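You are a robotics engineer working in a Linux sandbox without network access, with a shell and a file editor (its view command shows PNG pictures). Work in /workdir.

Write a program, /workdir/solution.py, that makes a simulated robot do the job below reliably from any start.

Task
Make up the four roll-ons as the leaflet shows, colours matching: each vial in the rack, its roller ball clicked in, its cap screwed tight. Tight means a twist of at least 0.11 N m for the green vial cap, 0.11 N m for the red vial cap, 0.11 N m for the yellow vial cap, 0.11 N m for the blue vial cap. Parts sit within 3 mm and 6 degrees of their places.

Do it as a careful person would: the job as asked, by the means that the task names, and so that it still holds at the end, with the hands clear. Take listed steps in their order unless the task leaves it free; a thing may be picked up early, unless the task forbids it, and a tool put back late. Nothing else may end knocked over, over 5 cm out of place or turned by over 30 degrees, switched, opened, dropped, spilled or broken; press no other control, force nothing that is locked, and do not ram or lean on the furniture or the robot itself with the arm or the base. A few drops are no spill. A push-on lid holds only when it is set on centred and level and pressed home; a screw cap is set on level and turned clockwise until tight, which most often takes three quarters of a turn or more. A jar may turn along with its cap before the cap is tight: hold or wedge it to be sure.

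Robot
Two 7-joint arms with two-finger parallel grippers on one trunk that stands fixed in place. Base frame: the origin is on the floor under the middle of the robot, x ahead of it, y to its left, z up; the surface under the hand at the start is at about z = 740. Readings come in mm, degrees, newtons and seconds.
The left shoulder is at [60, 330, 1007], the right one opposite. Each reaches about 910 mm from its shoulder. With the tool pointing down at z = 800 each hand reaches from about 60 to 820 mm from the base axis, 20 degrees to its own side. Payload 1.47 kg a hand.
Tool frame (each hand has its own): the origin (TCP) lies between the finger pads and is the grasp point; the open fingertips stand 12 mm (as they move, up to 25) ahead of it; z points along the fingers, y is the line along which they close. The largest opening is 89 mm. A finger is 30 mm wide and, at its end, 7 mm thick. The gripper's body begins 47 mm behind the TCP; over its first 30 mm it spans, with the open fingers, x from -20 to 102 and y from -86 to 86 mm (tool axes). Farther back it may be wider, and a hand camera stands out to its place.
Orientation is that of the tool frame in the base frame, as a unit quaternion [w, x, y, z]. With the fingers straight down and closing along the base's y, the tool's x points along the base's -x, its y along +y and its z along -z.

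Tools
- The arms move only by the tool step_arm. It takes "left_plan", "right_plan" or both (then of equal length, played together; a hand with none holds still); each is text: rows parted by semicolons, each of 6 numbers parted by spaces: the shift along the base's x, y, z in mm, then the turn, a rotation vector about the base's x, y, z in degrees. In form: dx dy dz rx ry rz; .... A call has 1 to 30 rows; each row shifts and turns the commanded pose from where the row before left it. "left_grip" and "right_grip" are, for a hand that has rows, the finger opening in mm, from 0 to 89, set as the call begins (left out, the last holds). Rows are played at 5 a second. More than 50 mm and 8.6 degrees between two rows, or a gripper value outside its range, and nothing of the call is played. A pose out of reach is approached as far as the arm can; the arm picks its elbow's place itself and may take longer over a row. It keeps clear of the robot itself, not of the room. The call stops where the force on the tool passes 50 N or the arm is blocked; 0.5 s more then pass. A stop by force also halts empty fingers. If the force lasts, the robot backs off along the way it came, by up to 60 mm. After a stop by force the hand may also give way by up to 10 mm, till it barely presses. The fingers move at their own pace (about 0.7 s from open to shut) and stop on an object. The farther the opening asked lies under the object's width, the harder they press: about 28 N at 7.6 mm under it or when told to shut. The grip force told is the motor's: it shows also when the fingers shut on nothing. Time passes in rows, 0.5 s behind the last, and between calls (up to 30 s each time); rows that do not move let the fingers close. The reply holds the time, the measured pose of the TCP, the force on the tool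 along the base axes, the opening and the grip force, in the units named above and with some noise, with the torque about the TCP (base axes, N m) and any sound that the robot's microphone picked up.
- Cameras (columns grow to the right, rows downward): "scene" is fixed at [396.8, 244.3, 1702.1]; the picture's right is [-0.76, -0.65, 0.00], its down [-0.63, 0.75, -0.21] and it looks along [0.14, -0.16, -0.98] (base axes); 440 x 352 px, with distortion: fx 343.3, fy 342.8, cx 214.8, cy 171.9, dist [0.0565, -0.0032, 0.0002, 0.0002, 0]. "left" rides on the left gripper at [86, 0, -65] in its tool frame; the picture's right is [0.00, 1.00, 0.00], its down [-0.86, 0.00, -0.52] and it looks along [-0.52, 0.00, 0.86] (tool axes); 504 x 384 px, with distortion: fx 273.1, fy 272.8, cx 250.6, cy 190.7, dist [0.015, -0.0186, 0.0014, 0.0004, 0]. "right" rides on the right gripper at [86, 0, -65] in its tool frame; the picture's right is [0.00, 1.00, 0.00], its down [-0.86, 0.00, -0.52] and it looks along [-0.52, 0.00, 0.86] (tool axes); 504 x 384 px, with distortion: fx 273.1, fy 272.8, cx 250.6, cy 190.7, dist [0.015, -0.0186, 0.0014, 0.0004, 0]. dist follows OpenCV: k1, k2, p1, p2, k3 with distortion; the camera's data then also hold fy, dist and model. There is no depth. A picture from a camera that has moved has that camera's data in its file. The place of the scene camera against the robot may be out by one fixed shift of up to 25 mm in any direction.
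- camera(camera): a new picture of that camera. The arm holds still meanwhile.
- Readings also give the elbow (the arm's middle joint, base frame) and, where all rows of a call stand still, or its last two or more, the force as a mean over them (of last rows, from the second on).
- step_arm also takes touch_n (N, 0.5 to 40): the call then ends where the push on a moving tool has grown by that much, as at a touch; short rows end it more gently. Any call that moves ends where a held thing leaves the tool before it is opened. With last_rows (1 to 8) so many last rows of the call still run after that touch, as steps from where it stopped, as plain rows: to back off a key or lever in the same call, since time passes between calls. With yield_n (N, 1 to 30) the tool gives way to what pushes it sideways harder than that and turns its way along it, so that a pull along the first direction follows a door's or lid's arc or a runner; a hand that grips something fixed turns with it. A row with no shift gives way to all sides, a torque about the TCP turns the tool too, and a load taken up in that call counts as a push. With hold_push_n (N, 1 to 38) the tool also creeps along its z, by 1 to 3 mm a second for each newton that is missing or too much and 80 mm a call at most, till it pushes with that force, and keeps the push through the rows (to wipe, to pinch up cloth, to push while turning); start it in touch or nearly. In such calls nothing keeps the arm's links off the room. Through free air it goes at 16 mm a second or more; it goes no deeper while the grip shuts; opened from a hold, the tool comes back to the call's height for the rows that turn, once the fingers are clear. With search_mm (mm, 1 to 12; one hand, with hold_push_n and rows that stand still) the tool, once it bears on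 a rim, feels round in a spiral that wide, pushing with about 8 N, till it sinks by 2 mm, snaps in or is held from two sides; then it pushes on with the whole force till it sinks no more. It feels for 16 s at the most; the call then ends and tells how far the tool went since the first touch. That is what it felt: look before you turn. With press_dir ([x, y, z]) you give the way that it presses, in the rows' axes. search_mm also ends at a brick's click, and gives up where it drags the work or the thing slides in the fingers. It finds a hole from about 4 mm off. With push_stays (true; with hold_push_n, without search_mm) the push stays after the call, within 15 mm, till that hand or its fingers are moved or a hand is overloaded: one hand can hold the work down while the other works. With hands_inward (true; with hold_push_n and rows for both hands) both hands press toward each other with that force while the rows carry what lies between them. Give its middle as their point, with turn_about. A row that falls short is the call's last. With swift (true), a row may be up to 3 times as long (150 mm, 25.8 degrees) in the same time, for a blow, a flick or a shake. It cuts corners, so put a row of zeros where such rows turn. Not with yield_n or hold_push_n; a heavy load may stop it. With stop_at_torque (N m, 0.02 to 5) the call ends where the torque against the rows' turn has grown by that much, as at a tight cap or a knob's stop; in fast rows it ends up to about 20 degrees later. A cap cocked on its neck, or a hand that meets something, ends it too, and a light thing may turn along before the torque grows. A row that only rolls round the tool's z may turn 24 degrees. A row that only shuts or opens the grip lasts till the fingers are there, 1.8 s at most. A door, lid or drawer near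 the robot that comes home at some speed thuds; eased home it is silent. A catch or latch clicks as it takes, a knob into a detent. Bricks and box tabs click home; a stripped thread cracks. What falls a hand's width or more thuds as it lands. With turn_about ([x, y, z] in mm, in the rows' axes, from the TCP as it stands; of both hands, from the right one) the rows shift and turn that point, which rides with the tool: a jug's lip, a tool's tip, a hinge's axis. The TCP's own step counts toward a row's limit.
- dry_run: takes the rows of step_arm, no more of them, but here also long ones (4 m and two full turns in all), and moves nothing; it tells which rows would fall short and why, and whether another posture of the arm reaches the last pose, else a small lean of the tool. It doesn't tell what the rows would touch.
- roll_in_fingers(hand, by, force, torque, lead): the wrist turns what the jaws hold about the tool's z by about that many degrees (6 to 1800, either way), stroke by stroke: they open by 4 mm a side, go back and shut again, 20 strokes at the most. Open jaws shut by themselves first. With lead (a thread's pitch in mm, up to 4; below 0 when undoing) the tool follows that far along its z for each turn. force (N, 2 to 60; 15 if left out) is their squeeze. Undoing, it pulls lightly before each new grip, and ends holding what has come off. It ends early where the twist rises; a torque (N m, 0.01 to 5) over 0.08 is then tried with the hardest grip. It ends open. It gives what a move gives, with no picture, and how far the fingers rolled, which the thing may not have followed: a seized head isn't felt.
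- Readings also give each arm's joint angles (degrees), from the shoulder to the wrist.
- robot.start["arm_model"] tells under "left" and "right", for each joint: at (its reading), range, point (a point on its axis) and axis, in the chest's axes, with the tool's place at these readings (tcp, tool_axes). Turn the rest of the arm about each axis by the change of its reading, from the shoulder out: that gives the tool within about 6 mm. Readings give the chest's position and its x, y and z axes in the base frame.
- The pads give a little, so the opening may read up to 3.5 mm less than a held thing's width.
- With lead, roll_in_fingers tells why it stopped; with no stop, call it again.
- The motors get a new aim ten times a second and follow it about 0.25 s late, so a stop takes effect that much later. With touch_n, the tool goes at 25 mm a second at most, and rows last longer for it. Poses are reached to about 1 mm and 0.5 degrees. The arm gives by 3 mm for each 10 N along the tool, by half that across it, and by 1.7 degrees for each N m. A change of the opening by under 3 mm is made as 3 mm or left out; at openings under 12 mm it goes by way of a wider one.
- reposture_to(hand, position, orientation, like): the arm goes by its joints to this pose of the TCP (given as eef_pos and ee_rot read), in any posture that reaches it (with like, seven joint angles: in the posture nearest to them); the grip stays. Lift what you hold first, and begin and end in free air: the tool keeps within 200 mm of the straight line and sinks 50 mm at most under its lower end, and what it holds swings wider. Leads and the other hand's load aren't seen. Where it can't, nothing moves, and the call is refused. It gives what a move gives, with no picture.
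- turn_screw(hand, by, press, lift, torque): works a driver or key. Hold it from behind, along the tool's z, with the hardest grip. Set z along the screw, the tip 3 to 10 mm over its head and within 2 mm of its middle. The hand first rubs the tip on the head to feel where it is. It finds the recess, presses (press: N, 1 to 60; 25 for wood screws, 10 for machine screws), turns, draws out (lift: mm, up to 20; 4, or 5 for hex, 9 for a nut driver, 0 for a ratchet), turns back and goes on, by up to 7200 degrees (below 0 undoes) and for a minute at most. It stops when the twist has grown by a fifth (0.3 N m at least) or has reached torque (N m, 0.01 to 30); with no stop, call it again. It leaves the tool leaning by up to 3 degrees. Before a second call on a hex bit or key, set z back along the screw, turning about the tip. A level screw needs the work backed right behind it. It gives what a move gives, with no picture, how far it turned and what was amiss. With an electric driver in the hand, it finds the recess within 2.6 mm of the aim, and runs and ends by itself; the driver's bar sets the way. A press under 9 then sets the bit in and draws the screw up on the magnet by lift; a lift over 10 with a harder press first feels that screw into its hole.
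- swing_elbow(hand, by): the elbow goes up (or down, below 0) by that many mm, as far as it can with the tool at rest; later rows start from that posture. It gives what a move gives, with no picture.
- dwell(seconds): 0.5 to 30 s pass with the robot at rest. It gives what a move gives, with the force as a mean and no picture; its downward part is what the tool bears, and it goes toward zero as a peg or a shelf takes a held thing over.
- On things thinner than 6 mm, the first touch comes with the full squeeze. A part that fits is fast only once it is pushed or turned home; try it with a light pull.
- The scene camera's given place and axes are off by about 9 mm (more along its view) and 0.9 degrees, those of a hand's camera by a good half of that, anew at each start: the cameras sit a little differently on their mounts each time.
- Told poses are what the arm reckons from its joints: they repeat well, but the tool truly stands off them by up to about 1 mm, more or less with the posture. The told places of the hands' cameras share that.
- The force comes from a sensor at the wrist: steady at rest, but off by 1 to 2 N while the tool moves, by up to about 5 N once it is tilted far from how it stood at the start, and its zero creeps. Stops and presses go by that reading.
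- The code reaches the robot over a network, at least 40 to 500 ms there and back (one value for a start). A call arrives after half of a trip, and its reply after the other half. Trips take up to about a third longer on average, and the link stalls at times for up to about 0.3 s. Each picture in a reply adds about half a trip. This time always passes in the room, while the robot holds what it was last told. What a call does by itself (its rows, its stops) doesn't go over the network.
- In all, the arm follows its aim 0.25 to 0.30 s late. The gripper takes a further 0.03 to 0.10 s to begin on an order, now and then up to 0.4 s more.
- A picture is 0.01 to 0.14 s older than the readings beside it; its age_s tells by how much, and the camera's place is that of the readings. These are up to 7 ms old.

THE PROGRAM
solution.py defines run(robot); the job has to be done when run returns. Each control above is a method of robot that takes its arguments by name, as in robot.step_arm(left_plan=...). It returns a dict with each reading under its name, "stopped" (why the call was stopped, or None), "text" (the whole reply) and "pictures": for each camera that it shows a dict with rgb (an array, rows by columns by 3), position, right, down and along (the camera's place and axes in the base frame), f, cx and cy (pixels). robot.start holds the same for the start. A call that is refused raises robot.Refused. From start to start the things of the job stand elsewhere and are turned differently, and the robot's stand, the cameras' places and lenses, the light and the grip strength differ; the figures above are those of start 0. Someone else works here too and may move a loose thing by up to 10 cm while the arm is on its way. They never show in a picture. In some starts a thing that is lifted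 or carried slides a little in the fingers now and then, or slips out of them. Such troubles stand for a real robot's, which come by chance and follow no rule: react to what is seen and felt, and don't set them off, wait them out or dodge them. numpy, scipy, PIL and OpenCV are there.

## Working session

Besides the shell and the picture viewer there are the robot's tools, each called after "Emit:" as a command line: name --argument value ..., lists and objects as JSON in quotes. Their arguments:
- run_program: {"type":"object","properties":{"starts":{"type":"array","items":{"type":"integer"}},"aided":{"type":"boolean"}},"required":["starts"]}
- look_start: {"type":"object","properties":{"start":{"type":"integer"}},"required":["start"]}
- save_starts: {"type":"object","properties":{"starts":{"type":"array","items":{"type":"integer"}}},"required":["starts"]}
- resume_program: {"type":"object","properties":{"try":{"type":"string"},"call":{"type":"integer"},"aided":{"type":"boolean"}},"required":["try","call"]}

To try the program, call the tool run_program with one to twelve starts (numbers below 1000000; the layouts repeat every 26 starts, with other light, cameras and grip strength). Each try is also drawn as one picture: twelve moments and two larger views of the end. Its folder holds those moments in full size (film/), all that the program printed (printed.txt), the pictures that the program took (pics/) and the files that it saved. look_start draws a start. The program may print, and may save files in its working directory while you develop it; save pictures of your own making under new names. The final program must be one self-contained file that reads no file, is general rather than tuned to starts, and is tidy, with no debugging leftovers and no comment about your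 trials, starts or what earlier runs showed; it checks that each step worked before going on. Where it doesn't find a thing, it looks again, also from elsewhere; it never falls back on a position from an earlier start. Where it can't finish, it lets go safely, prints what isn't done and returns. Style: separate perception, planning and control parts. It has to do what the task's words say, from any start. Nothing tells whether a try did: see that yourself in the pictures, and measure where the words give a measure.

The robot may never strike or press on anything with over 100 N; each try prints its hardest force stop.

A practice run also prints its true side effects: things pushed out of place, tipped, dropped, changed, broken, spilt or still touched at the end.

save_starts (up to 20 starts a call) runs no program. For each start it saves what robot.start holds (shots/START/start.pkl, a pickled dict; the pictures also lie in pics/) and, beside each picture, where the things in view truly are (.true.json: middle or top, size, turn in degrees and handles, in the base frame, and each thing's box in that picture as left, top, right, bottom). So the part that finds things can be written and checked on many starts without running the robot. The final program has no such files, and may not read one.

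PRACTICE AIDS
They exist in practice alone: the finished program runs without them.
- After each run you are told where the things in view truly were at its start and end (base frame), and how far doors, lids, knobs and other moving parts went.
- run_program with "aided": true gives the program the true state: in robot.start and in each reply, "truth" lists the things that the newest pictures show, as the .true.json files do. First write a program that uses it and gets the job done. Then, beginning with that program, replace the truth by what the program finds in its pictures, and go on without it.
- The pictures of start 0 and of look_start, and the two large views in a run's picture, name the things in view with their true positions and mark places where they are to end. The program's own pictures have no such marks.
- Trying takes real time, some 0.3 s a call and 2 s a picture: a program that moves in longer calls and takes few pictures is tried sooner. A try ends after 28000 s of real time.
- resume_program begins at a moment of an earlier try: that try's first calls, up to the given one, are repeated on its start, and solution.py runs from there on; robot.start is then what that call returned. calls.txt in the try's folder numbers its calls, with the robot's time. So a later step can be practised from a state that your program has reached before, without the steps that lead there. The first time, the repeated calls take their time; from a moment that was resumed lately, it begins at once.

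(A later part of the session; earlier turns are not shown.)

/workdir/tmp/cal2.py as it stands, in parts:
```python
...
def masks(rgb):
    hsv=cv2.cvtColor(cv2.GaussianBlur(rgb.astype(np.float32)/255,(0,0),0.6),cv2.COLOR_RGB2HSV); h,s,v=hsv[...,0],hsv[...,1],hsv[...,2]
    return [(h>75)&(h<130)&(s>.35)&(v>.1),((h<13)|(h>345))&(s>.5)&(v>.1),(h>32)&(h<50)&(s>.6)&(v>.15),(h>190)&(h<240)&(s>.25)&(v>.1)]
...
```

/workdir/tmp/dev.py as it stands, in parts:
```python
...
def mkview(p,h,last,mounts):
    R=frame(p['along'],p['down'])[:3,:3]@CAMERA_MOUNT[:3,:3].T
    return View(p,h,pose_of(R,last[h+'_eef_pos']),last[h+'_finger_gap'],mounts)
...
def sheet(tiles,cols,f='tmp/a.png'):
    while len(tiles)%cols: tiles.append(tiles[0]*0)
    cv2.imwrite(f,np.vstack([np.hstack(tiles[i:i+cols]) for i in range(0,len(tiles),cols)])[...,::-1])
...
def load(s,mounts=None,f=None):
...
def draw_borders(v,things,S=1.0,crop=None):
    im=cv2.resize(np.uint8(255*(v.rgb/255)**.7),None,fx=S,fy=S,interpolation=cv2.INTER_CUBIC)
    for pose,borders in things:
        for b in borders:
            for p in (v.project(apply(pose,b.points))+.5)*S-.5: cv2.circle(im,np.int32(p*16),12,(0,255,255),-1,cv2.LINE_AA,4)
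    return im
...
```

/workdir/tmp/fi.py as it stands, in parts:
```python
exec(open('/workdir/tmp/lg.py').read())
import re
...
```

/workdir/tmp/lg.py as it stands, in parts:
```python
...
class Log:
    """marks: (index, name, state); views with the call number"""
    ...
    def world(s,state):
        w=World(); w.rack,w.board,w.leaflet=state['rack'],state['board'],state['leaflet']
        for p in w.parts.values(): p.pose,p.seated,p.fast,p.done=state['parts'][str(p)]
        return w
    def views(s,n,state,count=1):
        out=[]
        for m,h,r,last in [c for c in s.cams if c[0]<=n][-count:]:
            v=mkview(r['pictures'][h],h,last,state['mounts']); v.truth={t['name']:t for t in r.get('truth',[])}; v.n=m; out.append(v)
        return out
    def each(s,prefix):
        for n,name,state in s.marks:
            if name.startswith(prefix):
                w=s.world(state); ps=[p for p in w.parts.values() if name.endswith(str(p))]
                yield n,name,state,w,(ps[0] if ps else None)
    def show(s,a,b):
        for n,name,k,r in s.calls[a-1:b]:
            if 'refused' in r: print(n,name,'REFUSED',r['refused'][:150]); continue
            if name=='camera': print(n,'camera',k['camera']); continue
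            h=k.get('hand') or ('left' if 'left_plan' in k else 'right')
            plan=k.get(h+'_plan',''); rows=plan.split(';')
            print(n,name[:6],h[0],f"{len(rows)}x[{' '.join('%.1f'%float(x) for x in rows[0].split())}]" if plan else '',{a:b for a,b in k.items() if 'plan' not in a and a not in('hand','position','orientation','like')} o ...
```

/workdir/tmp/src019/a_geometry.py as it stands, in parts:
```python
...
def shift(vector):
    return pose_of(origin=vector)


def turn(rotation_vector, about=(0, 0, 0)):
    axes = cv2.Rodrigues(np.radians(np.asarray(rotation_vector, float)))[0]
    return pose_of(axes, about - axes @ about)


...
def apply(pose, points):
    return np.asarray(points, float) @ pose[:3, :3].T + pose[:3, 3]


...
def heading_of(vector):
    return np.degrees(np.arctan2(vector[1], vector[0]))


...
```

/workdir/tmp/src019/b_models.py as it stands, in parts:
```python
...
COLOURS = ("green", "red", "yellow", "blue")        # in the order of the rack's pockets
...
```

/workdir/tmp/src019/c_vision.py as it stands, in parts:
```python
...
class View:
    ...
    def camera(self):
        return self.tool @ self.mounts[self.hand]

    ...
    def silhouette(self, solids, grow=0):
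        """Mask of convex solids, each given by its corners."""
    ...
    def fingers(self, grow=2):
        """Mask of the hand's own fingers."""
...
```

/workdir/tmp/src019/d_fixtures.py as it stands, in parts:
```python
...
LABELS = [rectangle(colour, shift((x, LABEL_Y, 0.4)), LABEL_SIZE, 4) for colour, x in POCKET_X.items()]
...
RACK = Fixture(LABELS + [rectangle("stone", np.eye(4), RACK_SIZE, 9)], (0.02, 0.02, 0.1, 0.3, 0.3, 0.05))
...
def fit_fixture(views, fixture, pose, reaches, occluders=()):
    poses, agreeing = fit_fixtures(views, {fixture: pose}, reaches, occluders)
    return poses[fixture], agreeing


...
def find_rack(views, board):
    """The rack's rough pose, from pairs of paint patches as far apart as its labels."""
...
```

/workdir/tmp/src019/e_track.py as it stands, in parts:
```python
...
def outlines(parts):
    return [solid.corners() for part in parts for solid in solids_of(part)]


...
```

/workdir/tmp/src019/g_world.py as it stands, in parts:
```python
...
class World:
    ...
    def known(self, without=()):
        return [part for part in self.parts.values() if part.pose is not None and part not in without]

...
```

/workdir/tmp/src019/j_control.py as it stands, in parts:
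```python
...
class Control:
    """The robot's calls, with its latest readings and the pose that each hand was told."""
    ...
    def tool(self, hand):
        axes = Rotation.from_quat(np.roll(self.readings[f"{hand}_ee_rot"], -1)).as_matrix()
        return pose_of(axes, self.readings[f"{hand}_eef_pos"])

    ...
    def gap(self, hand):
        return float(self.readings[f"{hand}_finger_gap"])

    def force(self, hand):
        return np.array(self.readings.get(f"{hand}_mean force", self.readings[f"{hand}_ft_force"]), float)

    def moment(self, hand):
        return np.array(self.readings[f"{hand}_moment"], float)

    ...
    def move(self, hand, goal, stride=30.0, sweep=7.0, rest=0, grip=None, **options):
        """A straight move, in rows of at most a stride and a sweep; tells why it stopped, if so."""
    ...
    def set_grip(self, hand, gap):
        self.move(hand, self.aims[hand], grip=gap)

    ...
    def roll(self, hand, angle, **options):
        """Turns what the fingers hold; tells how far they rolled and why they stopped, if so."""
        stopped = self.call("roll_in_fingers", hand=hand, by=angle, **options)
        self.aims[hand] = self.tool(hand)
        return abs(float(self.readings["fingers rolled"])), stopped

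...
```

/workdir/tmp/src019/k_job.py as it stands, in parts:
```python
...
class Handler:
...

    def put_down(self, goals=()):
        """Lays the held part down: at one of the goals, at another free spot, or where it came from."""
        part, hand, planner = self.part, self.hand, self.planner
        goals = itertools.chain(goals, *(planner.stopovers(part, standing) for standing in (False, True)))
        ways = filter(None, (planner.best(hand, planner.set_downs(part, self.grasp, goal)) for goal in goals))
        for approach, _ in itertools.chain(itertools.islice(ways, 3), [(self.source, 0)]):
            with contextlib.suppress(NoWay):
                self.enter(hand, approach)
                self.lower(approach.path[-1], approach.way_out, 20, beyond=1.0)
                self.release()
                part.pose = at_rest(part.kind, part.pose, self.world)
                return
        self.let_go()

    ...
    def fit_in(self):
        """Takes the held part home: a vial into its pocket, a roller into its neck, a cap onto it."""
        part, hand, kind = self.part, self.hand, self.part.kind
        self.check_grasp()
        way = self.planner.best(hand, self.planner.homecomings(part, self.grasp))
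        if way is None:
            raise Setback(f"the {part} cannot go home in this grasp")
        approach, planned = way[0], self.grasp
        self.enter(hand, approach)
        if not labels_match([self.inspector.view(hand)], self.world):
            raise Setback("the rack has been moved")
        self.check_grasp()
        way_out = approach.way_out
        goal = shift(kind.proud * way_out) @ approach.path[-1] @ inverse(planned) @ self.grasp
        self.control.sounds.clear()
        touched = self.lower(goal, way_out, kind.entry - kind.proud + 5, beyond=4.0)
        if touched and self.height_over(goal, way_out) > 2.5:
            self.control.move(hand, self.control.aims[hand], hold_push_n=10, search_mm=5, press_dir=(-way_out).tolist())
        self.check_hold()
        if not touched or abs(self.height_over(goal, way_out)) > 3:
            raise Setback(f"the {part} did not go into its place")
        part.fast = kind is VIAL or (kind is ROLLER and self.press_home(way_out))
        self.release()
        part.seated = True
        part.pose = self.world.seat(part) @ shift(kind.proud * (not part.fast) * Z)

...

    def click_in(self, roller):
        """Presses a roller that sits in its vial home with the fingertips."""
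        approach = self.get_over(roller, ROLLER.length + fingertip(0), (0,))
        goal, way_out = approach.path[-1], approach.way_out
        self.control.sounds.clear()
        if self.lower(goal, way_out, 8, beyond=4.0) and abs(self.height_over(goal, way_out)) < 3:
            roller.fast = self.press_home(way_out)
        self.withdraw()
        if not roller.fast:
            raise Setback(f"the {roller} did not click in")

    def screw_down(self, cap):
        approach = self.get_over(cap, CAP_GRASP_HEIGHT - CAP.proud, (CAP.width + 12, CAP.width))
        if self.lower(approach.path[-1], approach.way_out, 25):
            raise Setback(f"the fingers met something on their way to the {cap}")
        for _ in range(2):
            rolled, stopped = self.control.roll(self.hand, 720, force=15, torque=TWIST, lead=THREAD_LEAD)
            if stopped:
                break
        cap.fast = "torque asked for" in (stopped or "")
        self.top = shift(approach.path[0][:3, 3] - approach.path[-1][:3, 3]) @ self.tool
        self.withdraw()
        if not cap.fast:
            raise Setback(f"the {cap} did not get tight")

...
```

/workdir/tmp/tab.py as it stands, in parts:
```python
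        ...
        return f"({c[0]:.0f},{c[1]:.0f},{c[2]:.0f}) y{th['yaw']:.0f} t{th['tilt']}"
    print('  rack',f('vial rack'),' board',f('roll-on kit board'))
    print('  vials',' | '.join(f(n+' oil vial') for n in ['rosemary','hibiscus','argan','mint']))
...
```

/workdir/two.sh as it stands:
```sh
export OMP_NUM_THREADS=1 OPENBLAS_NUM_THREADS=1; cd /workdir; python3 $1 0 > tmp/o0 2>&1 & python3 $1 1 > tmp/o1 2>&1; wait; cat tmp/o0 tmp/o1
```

```bash
cd /workdir
cat > tmp/rk.py <<'E'
exec(open('/workdir/tmp/lg.py').read())
for run in sys.argv[1:]:
    L=Log(run); prev=None; out=[]
    marks=[(n,name) for n,name,_ in L.marks if name.split()[0] in('fit_in','press_home','click_in','screw_down','pick_up','put_down')]
    for n,name,k,r in L.calls:
        t=[t for t in r.get('truth',[]) if t['name']=='vial rack']
        if not t: continue
        t=t[0]; cur=np.array([*t['centre'][:2],t['yaw']])
        if prev is not None:
            d=cur-prev; d[2]=(d[2]+90)%180-90
            if np.abs(d).max()>=2: out.append(f"{n}:{[m for a,m in marks if a<n][-1].replace(' ','_')[:16]}/{name[:4]}{'S' if 'search_mm' in k else ''}{d.astype(int)}")
        prev=cur
    print(run[4:],'tilt',t['tilt'],*out)
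E
python3 tmp/rk.py $(for s in 0 1 2 3 4 5 6 7 8 9 10 11; do echo 019_start$s; done); cat src/d_fixtures.py
```

```text
start0 tilt 1 449:screw_down_green/roll[-2 -5 -3] 555:screw_down_yello/roll[ 2  2 -6] 642:screw_down_blue_/roll[ 1  7 -6]
start1 tilt 1 363:press_home_/step[2 0 1] 429:screw_down_green/roll[ 1  1 -2]
start2 tilt 0 159:fit_in_/stepS[-2 -2  0] 445:fit_in_/stepS[4 5 0]
start3 tilt 0 102:fit_in_/stepS[0 2 0]
start4 tilt 1
start5 tilt 0 129:fit_in_/stepS[0 3 0]
start6 tilt 1 85:fit_in_/stepS[ 0 -4  0]
start7 tilt 0 65:fit_in_/stepS[-3  1  0] 255:fit_in_/stepS[-2 -2  0] 440:fit_in_/stepS[-4  4  0]
start8 tilt 4 71:fit_in_/stepS[-9  4 -2] 72:fit_in_/step[ 0  2 -2] 279:fit_in_/stepS[ 5 -9 -1] 311:fit_in_/stepS[-9  5  0] 980:screw_down_red_c/roll[ -4  -1 -10] 1033:screw_down_yello/roll[ 1  1 -6]
start9 tilt 0 598:fit_in_/stepS[1 2 0]
start10 tilt 2 131:fit_in_/stepS[5 6 0] 342:press_home_/step[-4  1  0] 474:screw_down_yello/roll[-2 -1 -5] 527:screw_down_blue_/roll[ 1 -3 -4] 576:screw_down_red_c/roll[ 2  3 -9]
start11 tilt 0


# ======================================================================================
# Perception: board, leaflet and rack, and the cameras' mounts, from straight edges
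# ======================================================================================

@dataclass
class Border:
    """Points on the edges of one flat surface, in the frame of the thing that has it."""
    tone: str
    points: np.ndarray
    outward: np.ndarray
    along: np.ndarray


@dataclass(eq=False)
class Fixture:
    """A large thing's borders, and how stiffly a fit holds each of its six freedoms."""
    borders: list
    stiffness: tuple


def rectangle(tone, pose, size, spacing, sides=(X, -X, Y, -Y)):
    points, outward = [], []
    for side in sides:
        along, half = np.cross(Z, side), np.append(size[:2], 0) / 2
        reach = np.abs(along) @ half - 3
        for offset in np.linspace(-reach, reach, int(2 * reach / spacing) + 2):
            points.append(side * half + offset * along)
            outward.append(side)
    axes = pose[:3, :3].T
    return Border(tone, apply(pose, points), outward @ axes, np.cross(Z, outward) @ axes)


LEAFLET_FACE = turn((LEAFLET_LEAN - 90) * Y) @ shift(LEAFLET_SLOPE / 2 * X)
LABELS = [rectangle(colour, shift((x, LABEL_Y, 0.4)), LABEL_SIZE, 4) for colour, x in POCKET_X.items()]
LYING_FLAT = (0.02, 0.02, 300, 300, 300, 0.05)
BOARD = Fixture([rectangle("board", np.eye(4), BOARD_SIZE, 12)], LYING_FLAT)
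LEAFLET = Fixture([rectangle("paper", LEAFLET_FACE, (LEAFLET_SLOPE, LEAFLET_WIDTH), 16, (-X, Y, -Y))], LYING_FLAT)
RACK = Fixture(LABELS + [rectangle("stone", np.eye(4), RACK_SIZE, 9)], (0.02, 0.02, 0.1, 0.3, 0.3, 0.05))
MOUNT_STIFFNESS = (0.05, 0.05, 0.05, 0.3, 0.3, 0.3)


def look_up(image, pixels):
    columns, rows = np.moveaxis(np.int32(np.clip(pixels + 0.5, 0, np.array(image.shape[::-1]) - 1)), -1, 0)
    return image[rows, columns]


def contrasts(views, borders, poses, reach):
    """For each pose, how many points of the borders show their step in tone."""
    total = np.zeros(len(poses))
    for view, border in itertools.product(views, borders):
        tone = view.tone(border.tone)
        foreign = view.fingers(4) | (view.painted & (border.tone not in COLOURS))
        step, valid = 0, True
        for sign in (1, -1):
            points = border.points - sign * reach * border.outward
            pixels = view.project(apply_each(poses, points))
            step = step + sign * look_up(tone, pixels)
            valid = valid & view.contains(pixels) & ~look_up(foreign, pixels)
        total += np.sum(np.clip(step, -0.7, 0.7) / 0.7 * valid, axis=1)
    return total


def flat_poses(around, xs, ys, turns):
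    return np.array([around @ shift((x, y, 0)) @ spin for spin in (turn(t * Z) for t in turns)
                     for x in xs for y in ys])


def find_edges(view, pose, border, reach, hidden):
    """A border's points that show, with their pixels and the edge's normals in the picture."""
    points, outward = apply(pose, border.points), border.outward @ pose[:3, :3].T
    pixels = view.project(points)
    tangents = view.project(apply(pose, border.points + border.along)) - pixels
    normals = unit(tangents[:, ::-1] * (1, -1))
    normals *= np.sign(np.sum(normals * (view.project(points + outward) - pixels), axis=1))[:, None]
    far_side = np.sum((view.eye - points) * outward, axis=1) < 0
    fine = reach <= 2

    def profiles(image, offsets):
        return sample(image, pixels[:, None] + offsets[..., None] * normals[:, None])

    if border.tone == "stone":
        found, valid = np.zeros(len(points)), far_side & fine
    else:
        offsets = np.arange(-reach, reach + 0.1, 0.5)
        falls = -np.gradient(profiles(view.tone(border.tone), offsets[None]), axis=1)
        falls *= np.exp(-0.5 * (offsets / reach) ** 2)
        found, valid = offsets[falls.argmax(axis=1)], falls.max(axis=1) > 0.04
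    if fine:
        offsets = np.linspace(-2, 2, 17)
        for _ in range(3):
            colours = profiles(view.rgb, found[:, None] + offsets)
            step = colours[:, :1] - colours[:, -1:]
            inside = np.sum((colours - colours[:, -1:]) * step, axis=2) / (np.sum(step ** 2, axis=2) + 1e-6)
            found = found + np.clip(np.trapezoid(inside, offsets, axis=1) - 2, -1, 1)
        valid &= np.linalg.norm(step[:, 0], axis=1) > 0.2 * np.linalg.norm(colours[:, 0], axis=1)
        valid &= far_side | (border.tone != "board")        # a near edge merges with the side below it
    pixels = pixels + found[:, None] * normals
    valid &= view.contains(pixels, 4) & ~look_up(hidden, pixels) & ((points - view.eye) @ view.camera[:3, 2] > 40)
    return border.points[valid], pixels[valid], normals[valid]


def fit_fixtures(views, poses, reaches, occluders=(), calibrate=False, seeds=None):
    """Poses of fixtures, drawn onto their edges in the views, and how many edge points agree.

    Edges are sought within each of the reaches (in pixels) in turn, at first around the seeds
    if there are any: poses that suit one view each. With calibrate, the mounts of the views'
    cameras are fitted too.
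    """
    mounts = views[0].mounts
    first = {**poses, **(mounts if calibrate else {})}
    stiffness = np.concatenate([MOUNT_STIFFNESS if key in HANDS else key.stiffness for key in first])
    hidden = [view.fingers(3) | view.silhouette(occluders, 3) for view in views]

    def unpack(values):
        return {**mounts, **{key: first[key] @ twist(six) for key, six in zip(first, values.reshape(-1, 6))}}

    def misses(values):
        state = unpack(values)
        return np.concatenate([
            np.sum((view.project(apply(state[fixture], points), view.tool @ state[view.hand]) - pixels) * normals, axis=1)
            for fixture, view, (points, pixels, normals) in edges])

    values = np.zeros(len(stiffness))
    seeds = seeds or [poses] * len(views)
    for reach in reaches:
        edges = [(fixture, view, [np.concatenate(column) for column in zip(*(
            find_edges(view, seed[fixture], border, reach, mask) for border in fixture.borders))])
            for fixture in poses for view, seed, mask in zip(views, seeds, hidden)]
        miss = misses(values)
        slopes = np.column_stack([misses(values + 0.01 * step) - miss for step in np.eye(len(values))]) / 0.01
        for scale in reach * np.array([2, 1, 0.5, 0.35, 0.25, 0.25]):
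            weighted = slopes.T / (1 + (miss / scale) ** 2)
            values = values - np.linalg.solve(weighted @ slopes + np.diag(stiffness ** 2),
                                              weighted @ miss + stiffness ** 2 * values)
            miss = misses(values)
        state = unpack(values)
        mounts.update({hand: state[hand] for hand in HANDS})
        seeds = [state] * len(views)
    return {fixture: state[fixture] for fixture in poses}, int(np.sum(np.abs(miss) < 0.4 * reaches[-1]))


def fit_fixture(views, fixture, pose, reaches, occluders=()):
    poses, agreeing = fit_fixtures(views, {fixture: pose}, reaches, occluders)
    return poses[fixture], agreeing


def find_board(views):
    poses = flat_poses(shift((630, 0, BOARD_Z)), range(-110, 111, 10), range(-260, 261, 10), range(-10, 11, 2))
    scores = contrasts(views, BOARD.borders, poses, 9)
    return fit_fixture(views, BOARD, poses[scores.argmax()], (8, 4))[0] if scores.max() > 35 else None


def find_leaflet(views, board):
    behind = board @ shift((BOARD_SIZE[0] / 2, 0, -BOARD_SIZE[2]))
    poses = flat_poses(behind, range(5, 80, 5), range(-130, 131, 5), range(-8, 9, 2))
    scores = contrasts(views, LEAFLET.borders, poses, 5)
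    return fit_fixture(views, LEAFLET, poses[scores.argmax()], (8, 4, 3))[0] if scores.max() > 15 else None


def find_rack(views, board):
    """The rack's rough pose, from pairs of paint patches as far apart as its labels."""
    poses = []
    for view in views:
        seeds = [(POCKET_X[colour], view.on_plane(pixel, BOARD_Z + RACK_SIZE[2])[0])
                 for colour in COLOURS for pixel in view.blobs(colour, 40)]
        seeds = [seed for seed in seeds if apply(inverse(board), seed[1])[0] < BOARD_SIZE[0] / 2 + 15]
        for (x1, first), (x2, second) in itertools.combinations(seeds, 2):
            if x2 > x1 and abs(distance(first, second) / (x2 - x1) - 1) < 0.2:
                poses.append(shift((first + second) / 2) @ turn(heading_of(second - first) * Z)
                             @ shift((-(x1 + x2) / 2, -LABEL_Y, 0)))
    if not poses:
        return None
    scores = np.max([contrasts([view], LABELS, np.array(poses), 4) for view in views], axis=0)
    return poses[scores.argmax()] if scores.max() > 0.4 * sum(len(label.points) for label in LABELS) else None


def calibrate(views, board):
    """Fits the cameras' mounts to views of rack and board; tells the poses of these two, or None."""
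    found = [(view, {RACK: rack}) for view in views for rack in [find_rack([view], board)] if rack is not None]
    if any(sum(view.hand == hand for view, _ in found) < 3 for hand in HANDS):
        return None
    usable, seeds = map(list, zip(*found))
    typical = min(seeds, key=lambda a: sum(distance(a[RACK], b[RACK]) for b in seeds))
    poses = fit_fixtures(usable, typical, (6, 5), calibrate=True, seeds=seeds)[0]
    poses[BOARD] = fit_fixture(views, BOARD, board, (16, 8))[0]
    poses, agreeing = fit_fixtures(views, poses, (6, 4, 2, 2), calibrate=True)
    return poses if agreeing > 70 * len(usable) else None
```

```bash
cd /workdir
cat > tmp/q.py <<'E'
exec(open('tmp/lg.py').read())
L=Log('019_start0'); L.show(445,450); print(L.calls[448][3]['text'])
L=Log('019_start8'); L.show(978,981); print(L.calls[979][3]['text'][-700:])
E
python3 tmp/q.py | cut -c1-260; sed -n 445,451p runs/019_start0/calls.txt | cut -c1-150; cat xb.sh build.sh
```

```text
445 step_a l 2x[0.2 0.0 -7.5 0.0 0.0 0.0] {'touch_n': 7} [448.6  45.  880.1] F [0.  0.1 1.1] M [-0.03, -0.03, -0.01] gap 35.6  
446 step_a l 2x[-0.0 -0.6 0.3 -0.0 0.1 -0.0]  [448.4  43.4 880.4] F [0.1 0.2 1.1] M [-0.04, -0.02, 0.0] gap 35.6  
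447 step_a l 2x[0.2 1.0 0.0 0.1 0.1 -0.0]  [448.6  44.7 880.2] F [0.1 0.  0.8] M [-0.02, -0.01, 0.02] gap 35.6  
448 step_a l 17x[0.0 0.0 -1.5 0.0 0.0 0.0] {'touch_n': 4} [448.9  44.7 854.6] F [0.1 0.3 1. ] M [-0.04, -0.01, 0.01] gap 35.6  
449 roll_i l  {'by': 720, 'force': 15, 'torque': 0.16, 'lead': 2.5} [449.1  44.9 851.2] F [0.1 0.  0.8] M [-0.01, -0.02, 0.01] gap 34.6 the twist at the wrist rose to the torque asked for 
450 step_a l 4x[-0.2 -0.0 10.0 0.0 0.0 0.0]  [448.4  45.3 891.1] F [0.  0.1 0.6] M [-0.02, -0.01, 0.0] gap 34.6  
time: 942.2
left_eef_pos: [449.1, 44.9, 851.2]
left_ee_rot: [0.008, -0.692, 0.722, -0.003]
left_ft_force: [0.1, 0.0, 0.8]
left_mean force: [0.04, 0.05, 0.88]
left_moment: [-0.01, -0.02, 0.01]
left_finger_gap: 34.6
left_grasp_force: 0.2
left_joint angles: [-78.3, -28.6, 110.4, 122.3, 33.9, 51.5, -80.1]
left_elbow: [76.1, 167.1, 1255.1]
right_eef_pos: [329.8, -300.5, 1070.0]
right_ee_rot: [-0.001, 0.002, 1.0, -0.003]
right_ft_force: [-0.1, 0.1, -0.1]
right_mean force: [-0.15, 0.06, -0.16]
right_moment: [-0.03, -0.07, 0.0]
right_finger_gap: 88.8
right_grasp_force: 0.0
right_joint angles: [106.4, 68.8, -140.9, 130.5, 38.0, 108.2, 136.9]
right_elbow: [19.0, -72.9, 1150.9]
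chest position: [-0.1, 0.0, 1006.8]
chest axes: [[1.0, 0.0, 0.0], [0.0, 1.0, 0.0], [0.0, 0.0, 1.0]]
fingers rolled: 530.0
strokes: 5
stopped: the twist at the wrist rose to the torque asked for
978 step_a l 2x[-0.2 -0.6 -0.4 -0.0 -0.1 -0.3]  [488.5 129.7 878.8] F [ 0.3 -0.6  0.2] M [0.12, 0.04, -0.01] gap 35.6  
979 step_a l 17x[0.1 -0.0 -1.5 0.0 0.0 0.0] {'touch_n': 4} [490.5 129.5 853.7] F [ 0.6 -0.3  0.3] M [0.09, 0.09, -0.01] gap 35.6  
980 roll_i l  {'by': 720, 'force': 15, 'torque': 0.16, 'lead': 2.5} [488.3 128.6 849.7] F [ 0.1 -0.4  0.5] M [0.09, 0.02, -0.02] gap 35.2 the twist at the wrist rose to the torque asked for 
981 step_a l 4x[-0.4 0.1 10.0 0.0 0.0 0.0]  [487.  129.  890.2] F [ 0.6 -0.1  0.6] M [0.06, 0.09, -0.02] gap 35.2  
p: 35.2
left_grasp_force: 0.0
left_joint angles: [-32.3, 16.5, 59.3, 127.4, -22.8, 43.6, -60.4]
left_elbow: [176.0, 349.8, 1280.0]
right_eef_pos: [330.0, -301.0, 1069.8]
right_ee_rot: [0.002, 0.0, 1.0, -0.002]
right_ft_force: [-1.2, 0.2, -1.1]
right_mean force: [-1.2, 0.19, -1.22]
right_moment: [-0.03, -0.13, -0.03]
right_finger_gap: 88.8
right_grasp_force: 0.0
right_joint angles: [118.8, 60.6, -143.0, 132.1, 32.2, 100.4, 145.8]
right_elbow: [-25.0, -109.0, 1188.1]
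chest position: [0.2, -0.3, 1007.0]
chest axes: [[1.0, 0.0, 0.0], [0.0, 1.0, 0.0], [0.0, 0.0, 1.0]]
stops so far: 1, the hardest at 52 N
fingers rolled: 521.0
strokes: 6
stopped: the twist at the wrist rose to the torque asked for
445 898.8 s step_arm
446 900.1 s step_arm
447 904.5 s step_arm
448 942.2 s roll_in_fingers
449 943.9 s step_arm
450 945.6 s step_arm
451 947.2 s reposture_to
cd /workdir; cat src/*.py tmp/logwrap.py tmp/x.py > solution.py
#!/bin/bash
# build.sh [extra files...]: concatenates src into solution.py
cd /workdir; cat src/*.py "$@" > solution.py; python3 -m py_compile solution.py
```

```bash
cd /workdir && cat > tmp/e1.py <<'E'

def run(robot):
    np.set_printoptions(precision=3,suppress=True)
    c=Control(robot); h='left'
    def st(tag):
        T={t['name']:t for t in c.readings.get('truth',[])}
        print(tag,'t',c.readings['time'],'Mz',c.moment(h)[2],'Fz',c.force(h)[2],'yaw %.1f'%heading_of(c.tool(h)[:3,0]),'gap',c.gap(h),[(T[n]['yaw'],T[n]['centre'][2]) for n in('vial rack','rosemary oil vial','green vial cap') if n in T],(c.readings['stopped'] or '')[:70])
    robot.camera(camera=h)
    print(c.roll(h,720,force=15,lead=2.5)); st('rolled'); print(c.readings['text'][-200:])
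    c.move(h,c.aims[h],rest=2); st('open')
    c.set_grip(h,0); c.move(h,c.aims[h],rest=2); st('shut')
    for i in range(16):
        c.move(h,c.aims[h]@turn(3*Z),rest=2); st(i)
        if abs(c.moment(h)[2])>.3: break
    c.set_grip(h,36); st('open')
E
sh build.sh tmp/e1.py
```

```text
(no output)
```

Emit:
resume_program --try "019_start0" --call 447 --aided true

```text
start 0: the program ran to its end; ended at 959 s after 8 calls; force stops 0; side effects: none; picture: runs/020_start0/film.png
truly, at the start (base frame, mm): vial rack middle [524.0, 25.0, 764.0], turned -7.0 degrees; rosemary oil vial middle [691.0, 288.0, 784.0], turned -46.0 degrees; hibiscus oil vial middle [553.0, 244.0, 784.0], turned 49.0 degrees; argan oil vial middle [504.0, 289.0, 784.0], turned -85.0 degrees; mint oil vial middle [618.0, 272.0, 784.0], turned 55.0 degrees; green roller ball middle [738.0, 261.0, 755.0], turned 96.0 degrees; green vial cap middle [742.0, 12.0, 760.0], turned -173.0 degrees; red roller ball middle [723.0, 211.0, 755.0], turned -2.0 degrees; red vial cap middle [526.0, -164.0, 760.0], turned 137.0 degrees; yellow roller ball middle [724.0, -86.0, 755.0], turned 14.0 degrees; yellow vial cap middle [491.0, -118.0, 760.0], turned -145.0 degrees; blue roller ball middle [724.0, 93.0, 755.0], turned -45.0 degrees; blue vial cap middle [594.0, -271.0, 752.0], turned -148.0 degrees; roll-on kit board middle [618.0, 60.0, 749.0], turned -90.0 degrees
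truly, at the end (base frame, mm): vial rack middle [519.0, 10.0, 764.0], turned -23.0 degrees; rosemary oil vial middle [453.0, 49.0, 793.0], turned -25.0 degrees; hibiscus oil vial middle [499.0, 29.0, 794.0], turned 67.0 degrees; argan oil vial middle [544.0, 9.0, 795.0], turned -24.0 degrees; mint oil vial middle [590.0, -11.0, 796.0], turned -113.0 degrees; green vial cap middle [452.0, 49.0, 833.0], turned -130.0 degrees; red roller ball middle [498.0, 29.0, 834.0], turned 57.0 degrees; red vial cap middle [526.0, -164.0, 760.0], turned 137.0 degrees; yellow roller ball middle [544.0, 9.0, 835.0], turned -74.0 degrees; yellow vial cap middle [491.0, -118.0, 760.0], turned -145.0 degrees; blue roller ball middle [589.0, -11.0, 836.0], turned 108.0 degrees; blue vial cap middle [594.0, -271.0, 752.0], turned -148.0 degrees; roll-on kit board middle [618.0, 60.0, 749.0], turned -90.0 degrees; roll-on leaflet middle [877.0, 68.0, 873.0], turned -92.0 degrees
(542.0, 'it turns too hard, or the strokes slip, at about 0.53 N m')
rolled t 949.5 Mz 0.0 Fz 0.83 yaw -54.7 gap 35.3 [(-23.0, 764.0), (-21.0, 793.0), (-126.0, 833.0)] it turns too hard, or the strokes slip, at about 0.53 N m

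chest position: [-0.1, 0.0, 1006.8]
chest axes: [[1.0, 0.0, 0.0], [0.0, 1.0, 0.0], [0.0, 0.0, 1.0]]
fingers rolled: 542.0
strokes: 6
stopped: it turns too hard, or the strokes slip, at about 0.53 N m
open t 951.0 Mz 0.0 Fz 0.86 yaw -54.7 gap 35.3 [(-23.0, 764.0), (-21.0, 793.0), (-126.0, 833.0)] 
shut t 953.9 Mz 0.0 Fz 0.9 yaw -54.7 gap 23.1 [(-23.0, 764.0), (-22.0, 793.0), (-127.0, 833.0)] 
0 t 955.5 Mz 0.08 Fz 0.96 yaw -57.7 gap 23.1 [(-23.0, 764.0), (-25.0, 793.0), (-130.0, 833.0)] 
1 t 957.0 Mz 0.46 Fz 0.81 yaw -60.1 gap 22.8 [(-23.0, 764.0), (-27.0, 793.0), (-132.0, 833.0)] 
open t 958.4 Mz 0.0 Fz 0.78 yaw -60.8 gap 36.0 [(-23.0, 764.0), (-25.0, 793.0), (-130.0, 833.0)]
```

```bash
cd /workdir && cat > tmp/e1.py <<'E'

def run(robot):
    np.set_printoptions(precision=3,suppress=True)
    c=Control(robot); h='left'
    def st(tag):
        T={t['name']:t for t in c.readings.get('truth',[])}
        print(tag,'t',c.readings['time'],'Mz',c.moment(h)[2],'yaw %.1f'%heading_of(c.tool(h)[:3,0]),'gap',c.gap(h),[T[n]['yaw'] for n in('vial rack','rosemary oil vial','green vial cap') if n in T],(c.readings['stopped'] or '')[:70])
    robot.camera(camera=h)
    print(c.roll(h,480,force=15,lead=2.5,torque=.05)); st('rolled')
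    c.set_grip(h,0); c.move(h,c.aims[h],rest=2); st('shut')
    for i in range(36):
        c.move(h,c.aims[h]@turn(2*Z),rest=1); st(i)
        if abs(c.moment(h)[2])>.3: break
    c.set_grip(h,36); st('open')
E
sh build.sh tmp/e1.py
```

```text
(no output)
```

Emit:
resume_program --try "019_start0" --call 447 --aided true

```text
start 0: the program ran to its end; ended at 988 s after 39 calls; force stops 0; side effects: none; picture: runs/021_start0/film.png
truly, at the start (base frame, mm): vial rack middle [524.0, 25.0, 764.0], turned -7.0 degrees; rosemary oil vial middle [691.0, 288.0, 784.0], turned -46.0 degrees; hibiscus oil vial middle [553.0, 244.0, 784.0], turned 49.0 degrees; argan oil vial middle [504.0, 289.0, 784.0], turned -85.0 degrees; mint oil vial middle [618.0, 272.0, 784.0], turned 55.0 degrees; green roller ball middle [738.0, 261.0, 755.0], turned 96.0 degrees; green vial cap middle [742.0, 12.0, 760.0], turned -173.0 degrees; red roller ball middle [723.0, 211.0, 755.0], turned -2.0 degrees; red vial cap middle [526.0, -164.0, 760.0], turned 137.0 degrees; yellow roller ball middle [724.0, -86.0, 755.0], turned 14.0 degrees; yellow vial cap middle [491.0, -118.0, 760.0], turned -145.0 degrees; blue roller ball middle [724.0, 93.0, 755.0], turned -45.0 degrees; blue vial cap middle [594.0, -271.0, 752.0], turned -148.0 degrees; roll-on kit board middle [618.0, 60.0, 749.0], turned -90.0 degrees
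truly, at the end (base frame, mm): vial rack middle [524.0, 26.0, 764.0], turned -8.0 degrees; rosemary oil vial middle [450.0, 46.0, 793.0], turned -10.0 degrees; hibiscus oil vial middle [500.0, 39.0, 794.0], turned 82.0 degrees; argan oil vial middle [549.0, 32.0, 795.0], turned -8.0 degrees; mint oil vial middle [598.0, 25.0, 796.0], turned -98.0 degrees; green vial cap middle [450.0, 46.0, 833.0], turned -115.0 degrees; red roller ball middle [499.0, 39.0, 834.0], turned 72.0 degrees; red vial cap middle [526.0, -164.0, 760.0], turned 137.0 degrees; yellow roller ball middle [548.0, 32.0, 835.0], turned -58.0 degrees; yellow vial cap middle [491.0, -118.0, 760.0], turned -145.0 degrees; blue roller ball middle [598.0, 25.0, 836.0], turned 123.0 degrees; blue vial cap middle [594.0, -271.0, 752.0], turned -148.0 degrees; roll-on kit board middle [618.0, 60.0, 749.0], turned -90.0 degrees; roll-on leaflet middle [877.0, 68.0, 873.0], turned -92.0 degrees
(480.0, None)
rolled t 937.2 Mz 0.0 yaw -87.6 gap 35.3 [-7.0, -9.0, -51.0] 
shut t 940.1 Mz 0.0 yaw -87.6 gap 23.1 [-7.0, -9.0, -50.0] 
0 t 941.4 Mz 0.03 yaw -89.3 gap 23.1 [-7.0, -9.0, -52.0] 
1 t 942.8 Mz 0.03 yaw -91.5 gap 23.1 [-7.0, -9.0, -54.0] 
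2 t 944.1 Mz 0.02 yaw -93.6 gap 23.1 [-7.0, -9.0, -56.0] 
3 t 945.5 Mz 0.02 yaw -95.6 gap 23.1 [-7.0, -9.0, -58.0] 
4 t 946.9 Mz 0.03 yaw -97.4 gap 23.1 [-7.0, -9.0, -60.0] 
5 t 948.2 Mz 0.02 yaw -99.3 gap 23.1 [-7.0, -9.0, -62.0] 
6 t 949.6 Mz 0.02 yaw -101.4 gap 23.1 [-7.0, -9.0, -64.0] 
7 t 950.9 Mz 0.04 yaw -103.5 gap 23.1 [-7.0, -9.0, -66.0] 
8 t 952.3 Mz 0.02 yaw -105.4 gap 23.1 [-7.0, -9.0, -68.0] 
9 t 953.6 Mz 0.04 yaw -107.4 gap 23.1 [-7.0, -9.0, -70.0] 
10 t 955.0 Mz 0.04 yaw -109.4 gap 23.1 [-7.0, -9.0, -72.0] 
11 t 956.4 Mz 0.04 yaw -111.4 gap 23.1 [-7.0, -9.0, -74.0] 
12 t 957.7 Mz 0.03 yaw -113.4 gap 23.1 [-7.0, -9.0, -76.0] 
13 t 959.1 Mz 0.03 yaw -115.6 gap 23.1 [-7.0, -9.0, -78.0] 
14 t 960.4 Mz 0.02 yaw -117.3 gap 23.1 [-7.0, -9.0, -80.0] 
15 t 961.8 Mz 0.02 yaw -119.3 gap 23.1 [-7.0, -9.0, -82.0] 
16 t 963.1 Mz 0.02 yaw -121.6 gap 23.1 [-7.0, -9.0, -84.0] 
17 t 964.5 Mz 0.02 yaw -123.5 gap 23.1 [-7.0, -9.0, -86.0] 
18 t 965.9 Mz 0.03 yaw -125.2 gap 23.1 [-7.0, -10.0, -88.0] 
19 t 967.2 Mz 0.05 yaw -127.1 gap 23.1 [-7.0, -10.0, -90.0] 
20 t 968.6 Mz 0.06 yaw -129.2 gap 23.1 [-7.0, -10.0, -92.0] 
21 t 969.9 Mz 0.07 yaw -131.5 gap 23.1 [-7.0, -10.0, -94.0] 
22 t 971.3 Mz 0.1 yaw -133.3 gap 23.1 [-7.0, -10.0, -96.0] 
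23 t 972.6 Mz 0.11 yaw -135.3 gap 23.1 [-7.0, -10.0, -98.0] 
24 t 974.0 Mz 0.11 yaw -137.1 gap 23.1 [-7.0, -10.0, -100.0] 
25 t 975.4 Mz 0.14 yaw -139.3 gap 23.1 [-7.0, -10.0, -102.0] 
26 t 976.7 Mz 0.16 yaw -141.3 gap 23.1 [-7.0, -10.0, -104.0] 
27 t 978.1 Mz 0.16 yaw -143.2 gap 23.1 [-7.0, -10.0, -106.0] 
28 t 979.4 Mz 0.18 yaw -145.1 gap 23.1 [-7.0, -10.0, -108.0] 
29 t 980.8 Mz 0.2 yaw -147.4 gap 23.1 [-7.0, -10.0, -110.0] 
30 t 982.1 Mz 0.21 yaw -149.0 gap 23.1 [-7.0, -10.0, -112.0] 
31 t 983.5 Mz 0.2 yaw -151.1 gap 23.1 [-8.0, -10.0, -114.0] 
32 t 985.0 Mz 0.3 yaw -153.0 gap 23.1 [-8.0, -11.0, -116.0] 
33 t 986.3 Mz 0.51 yaw -154.7 gap 23.1 [-8.0, -11.0, -116.0] 
open t 987.7 Mz 0.01 yaw -155.3 gap 36.3 [-8.0, -10.0, -115.0]
```

```bash
cd /workdir
cat > tmp/rc.py <<'E'
exec(open('tmp/lg.py').read())
out=[]
for s in range(12):
    L=Log(f'019_start{s}')
    for i,(n,name,state,w,p) in enumerate(L.each('track_rack')):
        if i%3 and s!=8 or (s==8 and n>330): continue
        cams=[(h,r['pictures'][h],{k:last[k] for k in (h+'_eef_pos',h+'_finger_gap')}) for m,h,r,last in [c for c in L.cams if c[0]<=n][-2:]]
        t={t['name']:t for t in [c for c in L.cams if c[0]<=n][-1][2].get('truth',[])}.get('vial rack')
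        out.append(dict(s=s,n=n,state=state,cams=cams,t=t))
pickle.dump(out,open('tmp/racks.pkl','wb')); print(len(out))
E
python3 tmp/rc.py; cat > tmp/q.py <<'E'
exec(open('tmp/lg.py').read())
C=pickle.load(open('tmp/racks.pkl','rb'))
def err(P,t): 
    d=apply(P,(0,0,-17))-t['centre']; return np.append(d,(heading_of(P[:3,0])-t['yaw']+90)%180-90)
for c in C:
    if c['s']!=8: continue
    w=Log.world(None,c['state']); views=[mkview(p,h,l,c['state']['mounts']) for h,p,l in c['cams']]
    o=[]
    for reaches,P in (((5,3,2,2),w.rack),((12,8,5,3,2,2),w.rack),((12,8,5,3,2,2),find_rack(views,w.board))):
        Q,a=fit_fixture(views,RACK,P,reaches,outlines(w.known())); o.append(f'{err(Q,c["t"])} {a}')
    print(c['n'],err(w.rack,c['t']),*o,sep=' | ')
E
python3 tmp/q.py
```

```text
92
44 | [-0.3 -0.2  1.2  0.3] | [-0.7 -0.3  0.6  0.2] 337 | [-0.7 -0.3  0.6  0.2] 337 | [-0.7 -0.3  0.6  0.2] 337
85 | [ 8.3 -6.3  0.6  4.2] | [ 7.1 -8.6  4.7  0.3] 167 | [-1.  -0.3  0.2  0.6] 316 | [-1.  -0.3  0.2  0.6] 317
123 | [ 7.1 -8.6  4.7  0.3] | [ 7.  -5.5  0.3  0.5] 197 | [-0.8 -0.2  0.   0.5] 337 | [-0.8 -0.2  0.   0.5] 337
156 | [ 7.  -5.5  0.3  0.5] | [ 6.6 -4.3 -0.7  0.4] 166 | [-0.3  0.2 -0.7  0.4] 290 | [-0.3  0.2 -0.7  0.4] 290
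196 | [ 5.6 -4.3 -0.7  0.4] | [-1.  -0.2  0.4  0.5] 238 | [-1.  -0.1  0.4  0.5] 237 | [-1.  -0.2  0.4  0.5] 237
225 | [-0.  -0.2  0.4  0.5] | [-0.7 -0.5  0.4  0.5] 329 | [-0.7 -0.5  0.4  0.6] 306 | [-0.7 -0.5  0.4  0.6] 306
250 | [-0.7 -0.5  0.4  0.5] | [-0.5 -0.4 -0.   0.4] 332 | [-0.5 -0.4 -0.   0.4] 331 | [-0.5 -0.4 -0.   0.4] 330
289 | [-5.5  8.6 -0.   1.4] | [-1.4 -0.7  0.3 -0.2] 296 | [-1.4 -0.7  0.3 -0.2] 296 | [-1.4 -0.7  0.3 -0.2] 296
320 | [ 7.7 -5.7  1.3 -0.3] | [-0.2 -0.1  1.1 -0.2] 231 | [-0.2 -0.1  1.2 -0.2] 233 | [-0.2 -0.1  1.2 -0.2] 233
328 | [-0.2 -0.1  1.1 -0.2] | [ 0.9  0.2  0.2 -0.2] 166 | [ 0.9  0.2  0.2 -0.2] 166 | [ 0.9  0.2  0.2 -0.1] 165
```

```bash
cd /workdir && cat > tmp/q.py <<'E'
exec(open('tmp/lg.py').read())
C=pickle.load(open('tmp/racks.pkl','rb'))[int(sys.argv[1])::2]
def err(P,t): 
    d=apply(P,(0,0,-17))-t['centre']; return np.append(d,(heading_of(P[:3,0])-t['yaw']+90)%180-90)
rng=np.random.default_rng(0); E=[]; t0=time.time()
for c in C:
    w=Log.world(None,c['state']); views=[mkview(p,h,l,c['state']['mounts']) for h,p,l in c['cams']]
    o=[]
    rough=find_rack(views,w.board)
    moved=shift(np.append(rng.uniform(-10,10,2),0))@turn(rng.uniform(-6,6)*Z,w.rack[:3,3])@w.rack
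    for reaches,P in (((5,3,2,2),w.rack),((12,8,5,3,2,2),w.rack),((12,8,5,3,2,2),moved),((12,8,5,3,2,2),rough)):
        if P is None: o.append((np.full(4,99.),0)); continue
        Q,a=fit_fixture(views,RACK,P,reaches,outlines(w.known())); o.append((err(Q,c['t']),a))
    E.append([e for e,a in o])
    if max(np.abs(e).max() for e,a in o)>2.2: print(c['s'],c['n'],*[f'{e} {a}' for e,a in o],sep=' | ')
print(np.percentile(np.abs(E),90,axis=0),(time.time()-t0)/len(C))
E
sh two.sh tmp/q.py
```

```text
5 | 277 | [ 0.  -0.7 -0.2 -0.4] 227 | [ 0.  -0.7 -0.2 -0.4] 227 | [ 6.3 -2.2 -0.9 -5.3] 73 | [ 0.  -0.7 -0.2 -0.4] 227
8 | 85 | [ 7.1 -8.6  4.7  0.3] 167 | [-1.  -0.3  0.2  0.6] 316 | [ 21.3 -18.    5.1   0.1] 95 | [-1.  -0.3  0.2  0.6] 317
8 | 156 | [ 6.6 -4.3 -0.7  0.4] 166 | [-0.3  0.2 -0.7  0.4] 290 | [ 3.7  2.1 -3.7 -4.6] 98 | [-0.3  0.2 -0.7  0.4] 290
9 | 788 | [-1.1  0.6 -0.  -0. ] 258 | [-1.1  0.6 -0.  -0. ] 258 | [-5.4  2.4 -2.1 -5.2] 72 | [-1.1  0.6 -0.  -0. ] 258
10 | 138 | [-3.4 -4.4 -1.  -4.8] 84 | [-0.5  0.9  0.1  0. ] 248 | [-0.5  0.9  0.1  0. ] 248 | [-0.5  0.9  0.1  0. ] 248
10 | 595 | [ 2.5 -2.3 -1.1  8.8] 54 | [-0.9  0.   0.4 -0.5] 210 | [-0.9  0.   0.4 -0.5] 210 | [-0.9  0.   0.4 -0.5] 210
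[[1.3 1.  1.  0.5]
 [1.  0.8 0.8 0.5]
 [1.3 1.  1.  0.5]
 [1.  0.8 0.8 0.5]] 0.21602233596470044
8 | 123 | [ 7.  -5.5  0.3  0.5] 197 | [-0.8 -0.2  0.   0.5] 337 | [ 20.4 -14.3   0.5   0.4] 129 | [-0.8 -0.2  0.   0.5] 337
10 | 583 | [ 2.9 -1.  -1.7  9.4] 56 | [-0.9 -0.1 -0.1 -0.5] 225 | [ 3.6  1.  -4.3  9. ] 65 | [-0.9 -0.1 -0.1 -0.5] 226
10 | 607 | [ 2.6 -1.4 -3.4  8.6] 53 | [-0.8 -0.1 -0.  -0.5] 222 | [-0.8 -0.1 -0.  -0.5] 222 | [-0.8 -0.1  0.  -0.5] 222
[[1.4 1.  1.1 0.5]
 [1.  0.9 0.8 0.5]
 [1.2 1.  1.1 0.5]
 [1.  0.9 0.8 0.5]] 0.2206238145413606
```

```bash
cd /workdir && sed -n 88,100p runs/019_start5/trace.txt | cut -c1-120; cat > tmp/q.py <<'E'
exec(open('tmp/lg.py').read())
L=Log('019_start5'); L.show(308,327)
tiles=[]
for n,name,state,w,p in L.each('recover'):
    if n<400:
        v=L.views(n,state)[0]; im=draw_borders(v,[(w.rack,LABELS)]); tiles.append(im)
        m=np.zeros_like(im)
        for c,col in zip(COLOURS,[(0,255,0),(255,0,0),(255,255,0),(0,0,255)]): m[v.masks[c]]=col
        m[v.fingers(4)|v.silhouette(outlines(w.known()),3)]//=3; tiles.append(m)
sheet(tiles[:2],2)
E
python3 tmp/q.py | cut -c1-200
```

```text
 277  445s track_roll_on(red) -> 0.23 neck off [-0.5  0.2]
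 277  446s track_roll_on(yellow) -> 0.00 neck off [-0.4  0.8]
 277  446s track_roll_on(blue) -> 0.10 neck off [-0.5  0.7]
 284  454s track_part(blue roller ball) -> 0.41 moved [-0.1  2.4 -0. ] turned 4.0
 284  456s transfer(blue roller ball) -> right tilt10 open31 cost20 
 288  459s glance_at(blue roller ball) -> (706.2 -181.1 755.5|0.87 0.49 0.00) moved [0.  0.2 0. ] turned 0.0
 290  463s lower() -> False height 0.1 lateral 1.0 force [ 0.3  0.  -0.5]
 292  466s pick_up(blue roller ball) -> None gap 14.8
 293  467s slide_in_fingers(blue roller ball) -> -0.50 
 299  476s slide_in_fingers(blue roller ball) -> 0.00 
 301  484s lower() -> True height 1.2 lateral 0.3 force [ 0.1 -0.4  1. ]
 314  513s press_home() -> False gap 14.8
 316  515s fit_in() -> None gap 24.6
308 step_a r 2x[-0.3 -0.1 -3.0 0.0 0.0 0.0]  [ 553.1 -149.6  846.2] F [-2.1 -1.2 31.2] M [0.65, 0.12, 0.15] gap 14.8  
309 step_a r 2x[-0.7 -0.3 -3.0 0.0 0.0 0.0]  [ 553.  -149.5  846. ] F [-2.1 -1.7 37. ] M [0.74, 0.14, 0.13] gap 14.8  
310 step_a r 2x[-0.8 -0.5 -2.8 0.0 0.0 0.0]  [ 552.6 -149.5  845.8] F [-1.  -1.5 40.5] M [0.81, 0.13, 0.12] gap 14.8  
311 step_a r 2x[-0.4 -0.4 -2.3 0.0 0.0 0.0]  [ 552.7 -149.7  845.7] F [-1.8 -0.9 43.9] M [0.91, 0.17, 0.11] gap 14.8  
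312 step_a r 2x[-0.7 -0.3 -1.8 0.0 0.0 0.0]  [ 552.5 -149.6  845.6] F [-0.8 -1.5 47. ] M [1.0, 0.15, 0.09] gap 14.8  
313 step_a r 2x[-0.4 -0.4 -1.5 0.0 0.0 0.0]  [ 553.  -149.7  846.1] F [-2.5 -1.3  4.7] M [0.05, 0.13, 0.11] gap 14.8 stopped in row 2 (right hand): the force on the tool passed its limit at 51 N (the 
314 step_a r 1x[-0.4 -0.5 5.0 -3.5 1.8 -0.7]  [ 553.1 -151.   849.7] F [ 0.3  0.1 -0.4] M [0.03, 0.05, 0.05] gap 14.8  
315 step_a r 1x[0.0 0.0 0.0 0.0 0.0 0.0] {'right_grip': 24.8} [ 553.  -150.8  849.7] F [ 0.6 -0.1 -0.3] M [0.02, 0.05, 0.09] gap 24.6  
316 step_a r 5x[0.0 0.0 11.6 -0.0 -0.0 -0.0]  [ 552.6 -150.1  908.5] F [ 0.1 -0.2  0. ] M [0.0, 0.05, 0.03] gap 24.6  
317 step_a r 1x[0.0 0.0 0.0 0.0 0.0 0.0] {'right_grip': 89.0} [ 553.  -150.9  907.2] F [ 0.1  0.  -0.2] M [0.01, 0.04, 0.03] gap 88.9  
318 repost r   [531.7 -56.4 952.6] F [-0.1  0.1 -0.2] M [0.0, 0.0, 0.0] gap 88.9  
319 camera right
320 repost r   [460.2   3.5 918.4] F [ 0.4  0.2 -0.5] M [-0.04, 0.0, -0.03] gap 88.9  
321 camera right
322 repost r   [ 329.4 -299.5 1070.2] F [ 0.3  0.1 -0.4] M [-0.01, 0.04, -0.01] gap 88.9  
323 step_a l 1x[0.0 0.0 0.0 0.0 -0.0 -0.0] {'left_grip': 0.0} [ 329.9  340.5 1069.9] F [-0.3 -0.2 -0.7] M [0.0, -0.05, 0.0] gap 0.0  
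324 repost l   [ 494.3  135.1 1118. ] F [-0.2  0.  -0.8] M [0.01, -0.03, 0.0] gap 0.0  
325 repost l   [ 554.3 -128.3  911.8] F [-0.4 -0.1 -0.6] M [0.0, -0.06, 0.02] gap 0.0  
326 camera left
327 step_a l 1x[-0.0 -0.0 -0.0 -0.0 0.0 -0.0]  [ 554.8 -129.   912.1] F [-0.5 -0.2 -0.5] M [0.02, -0.07, 0.01] gap 0.0  
```

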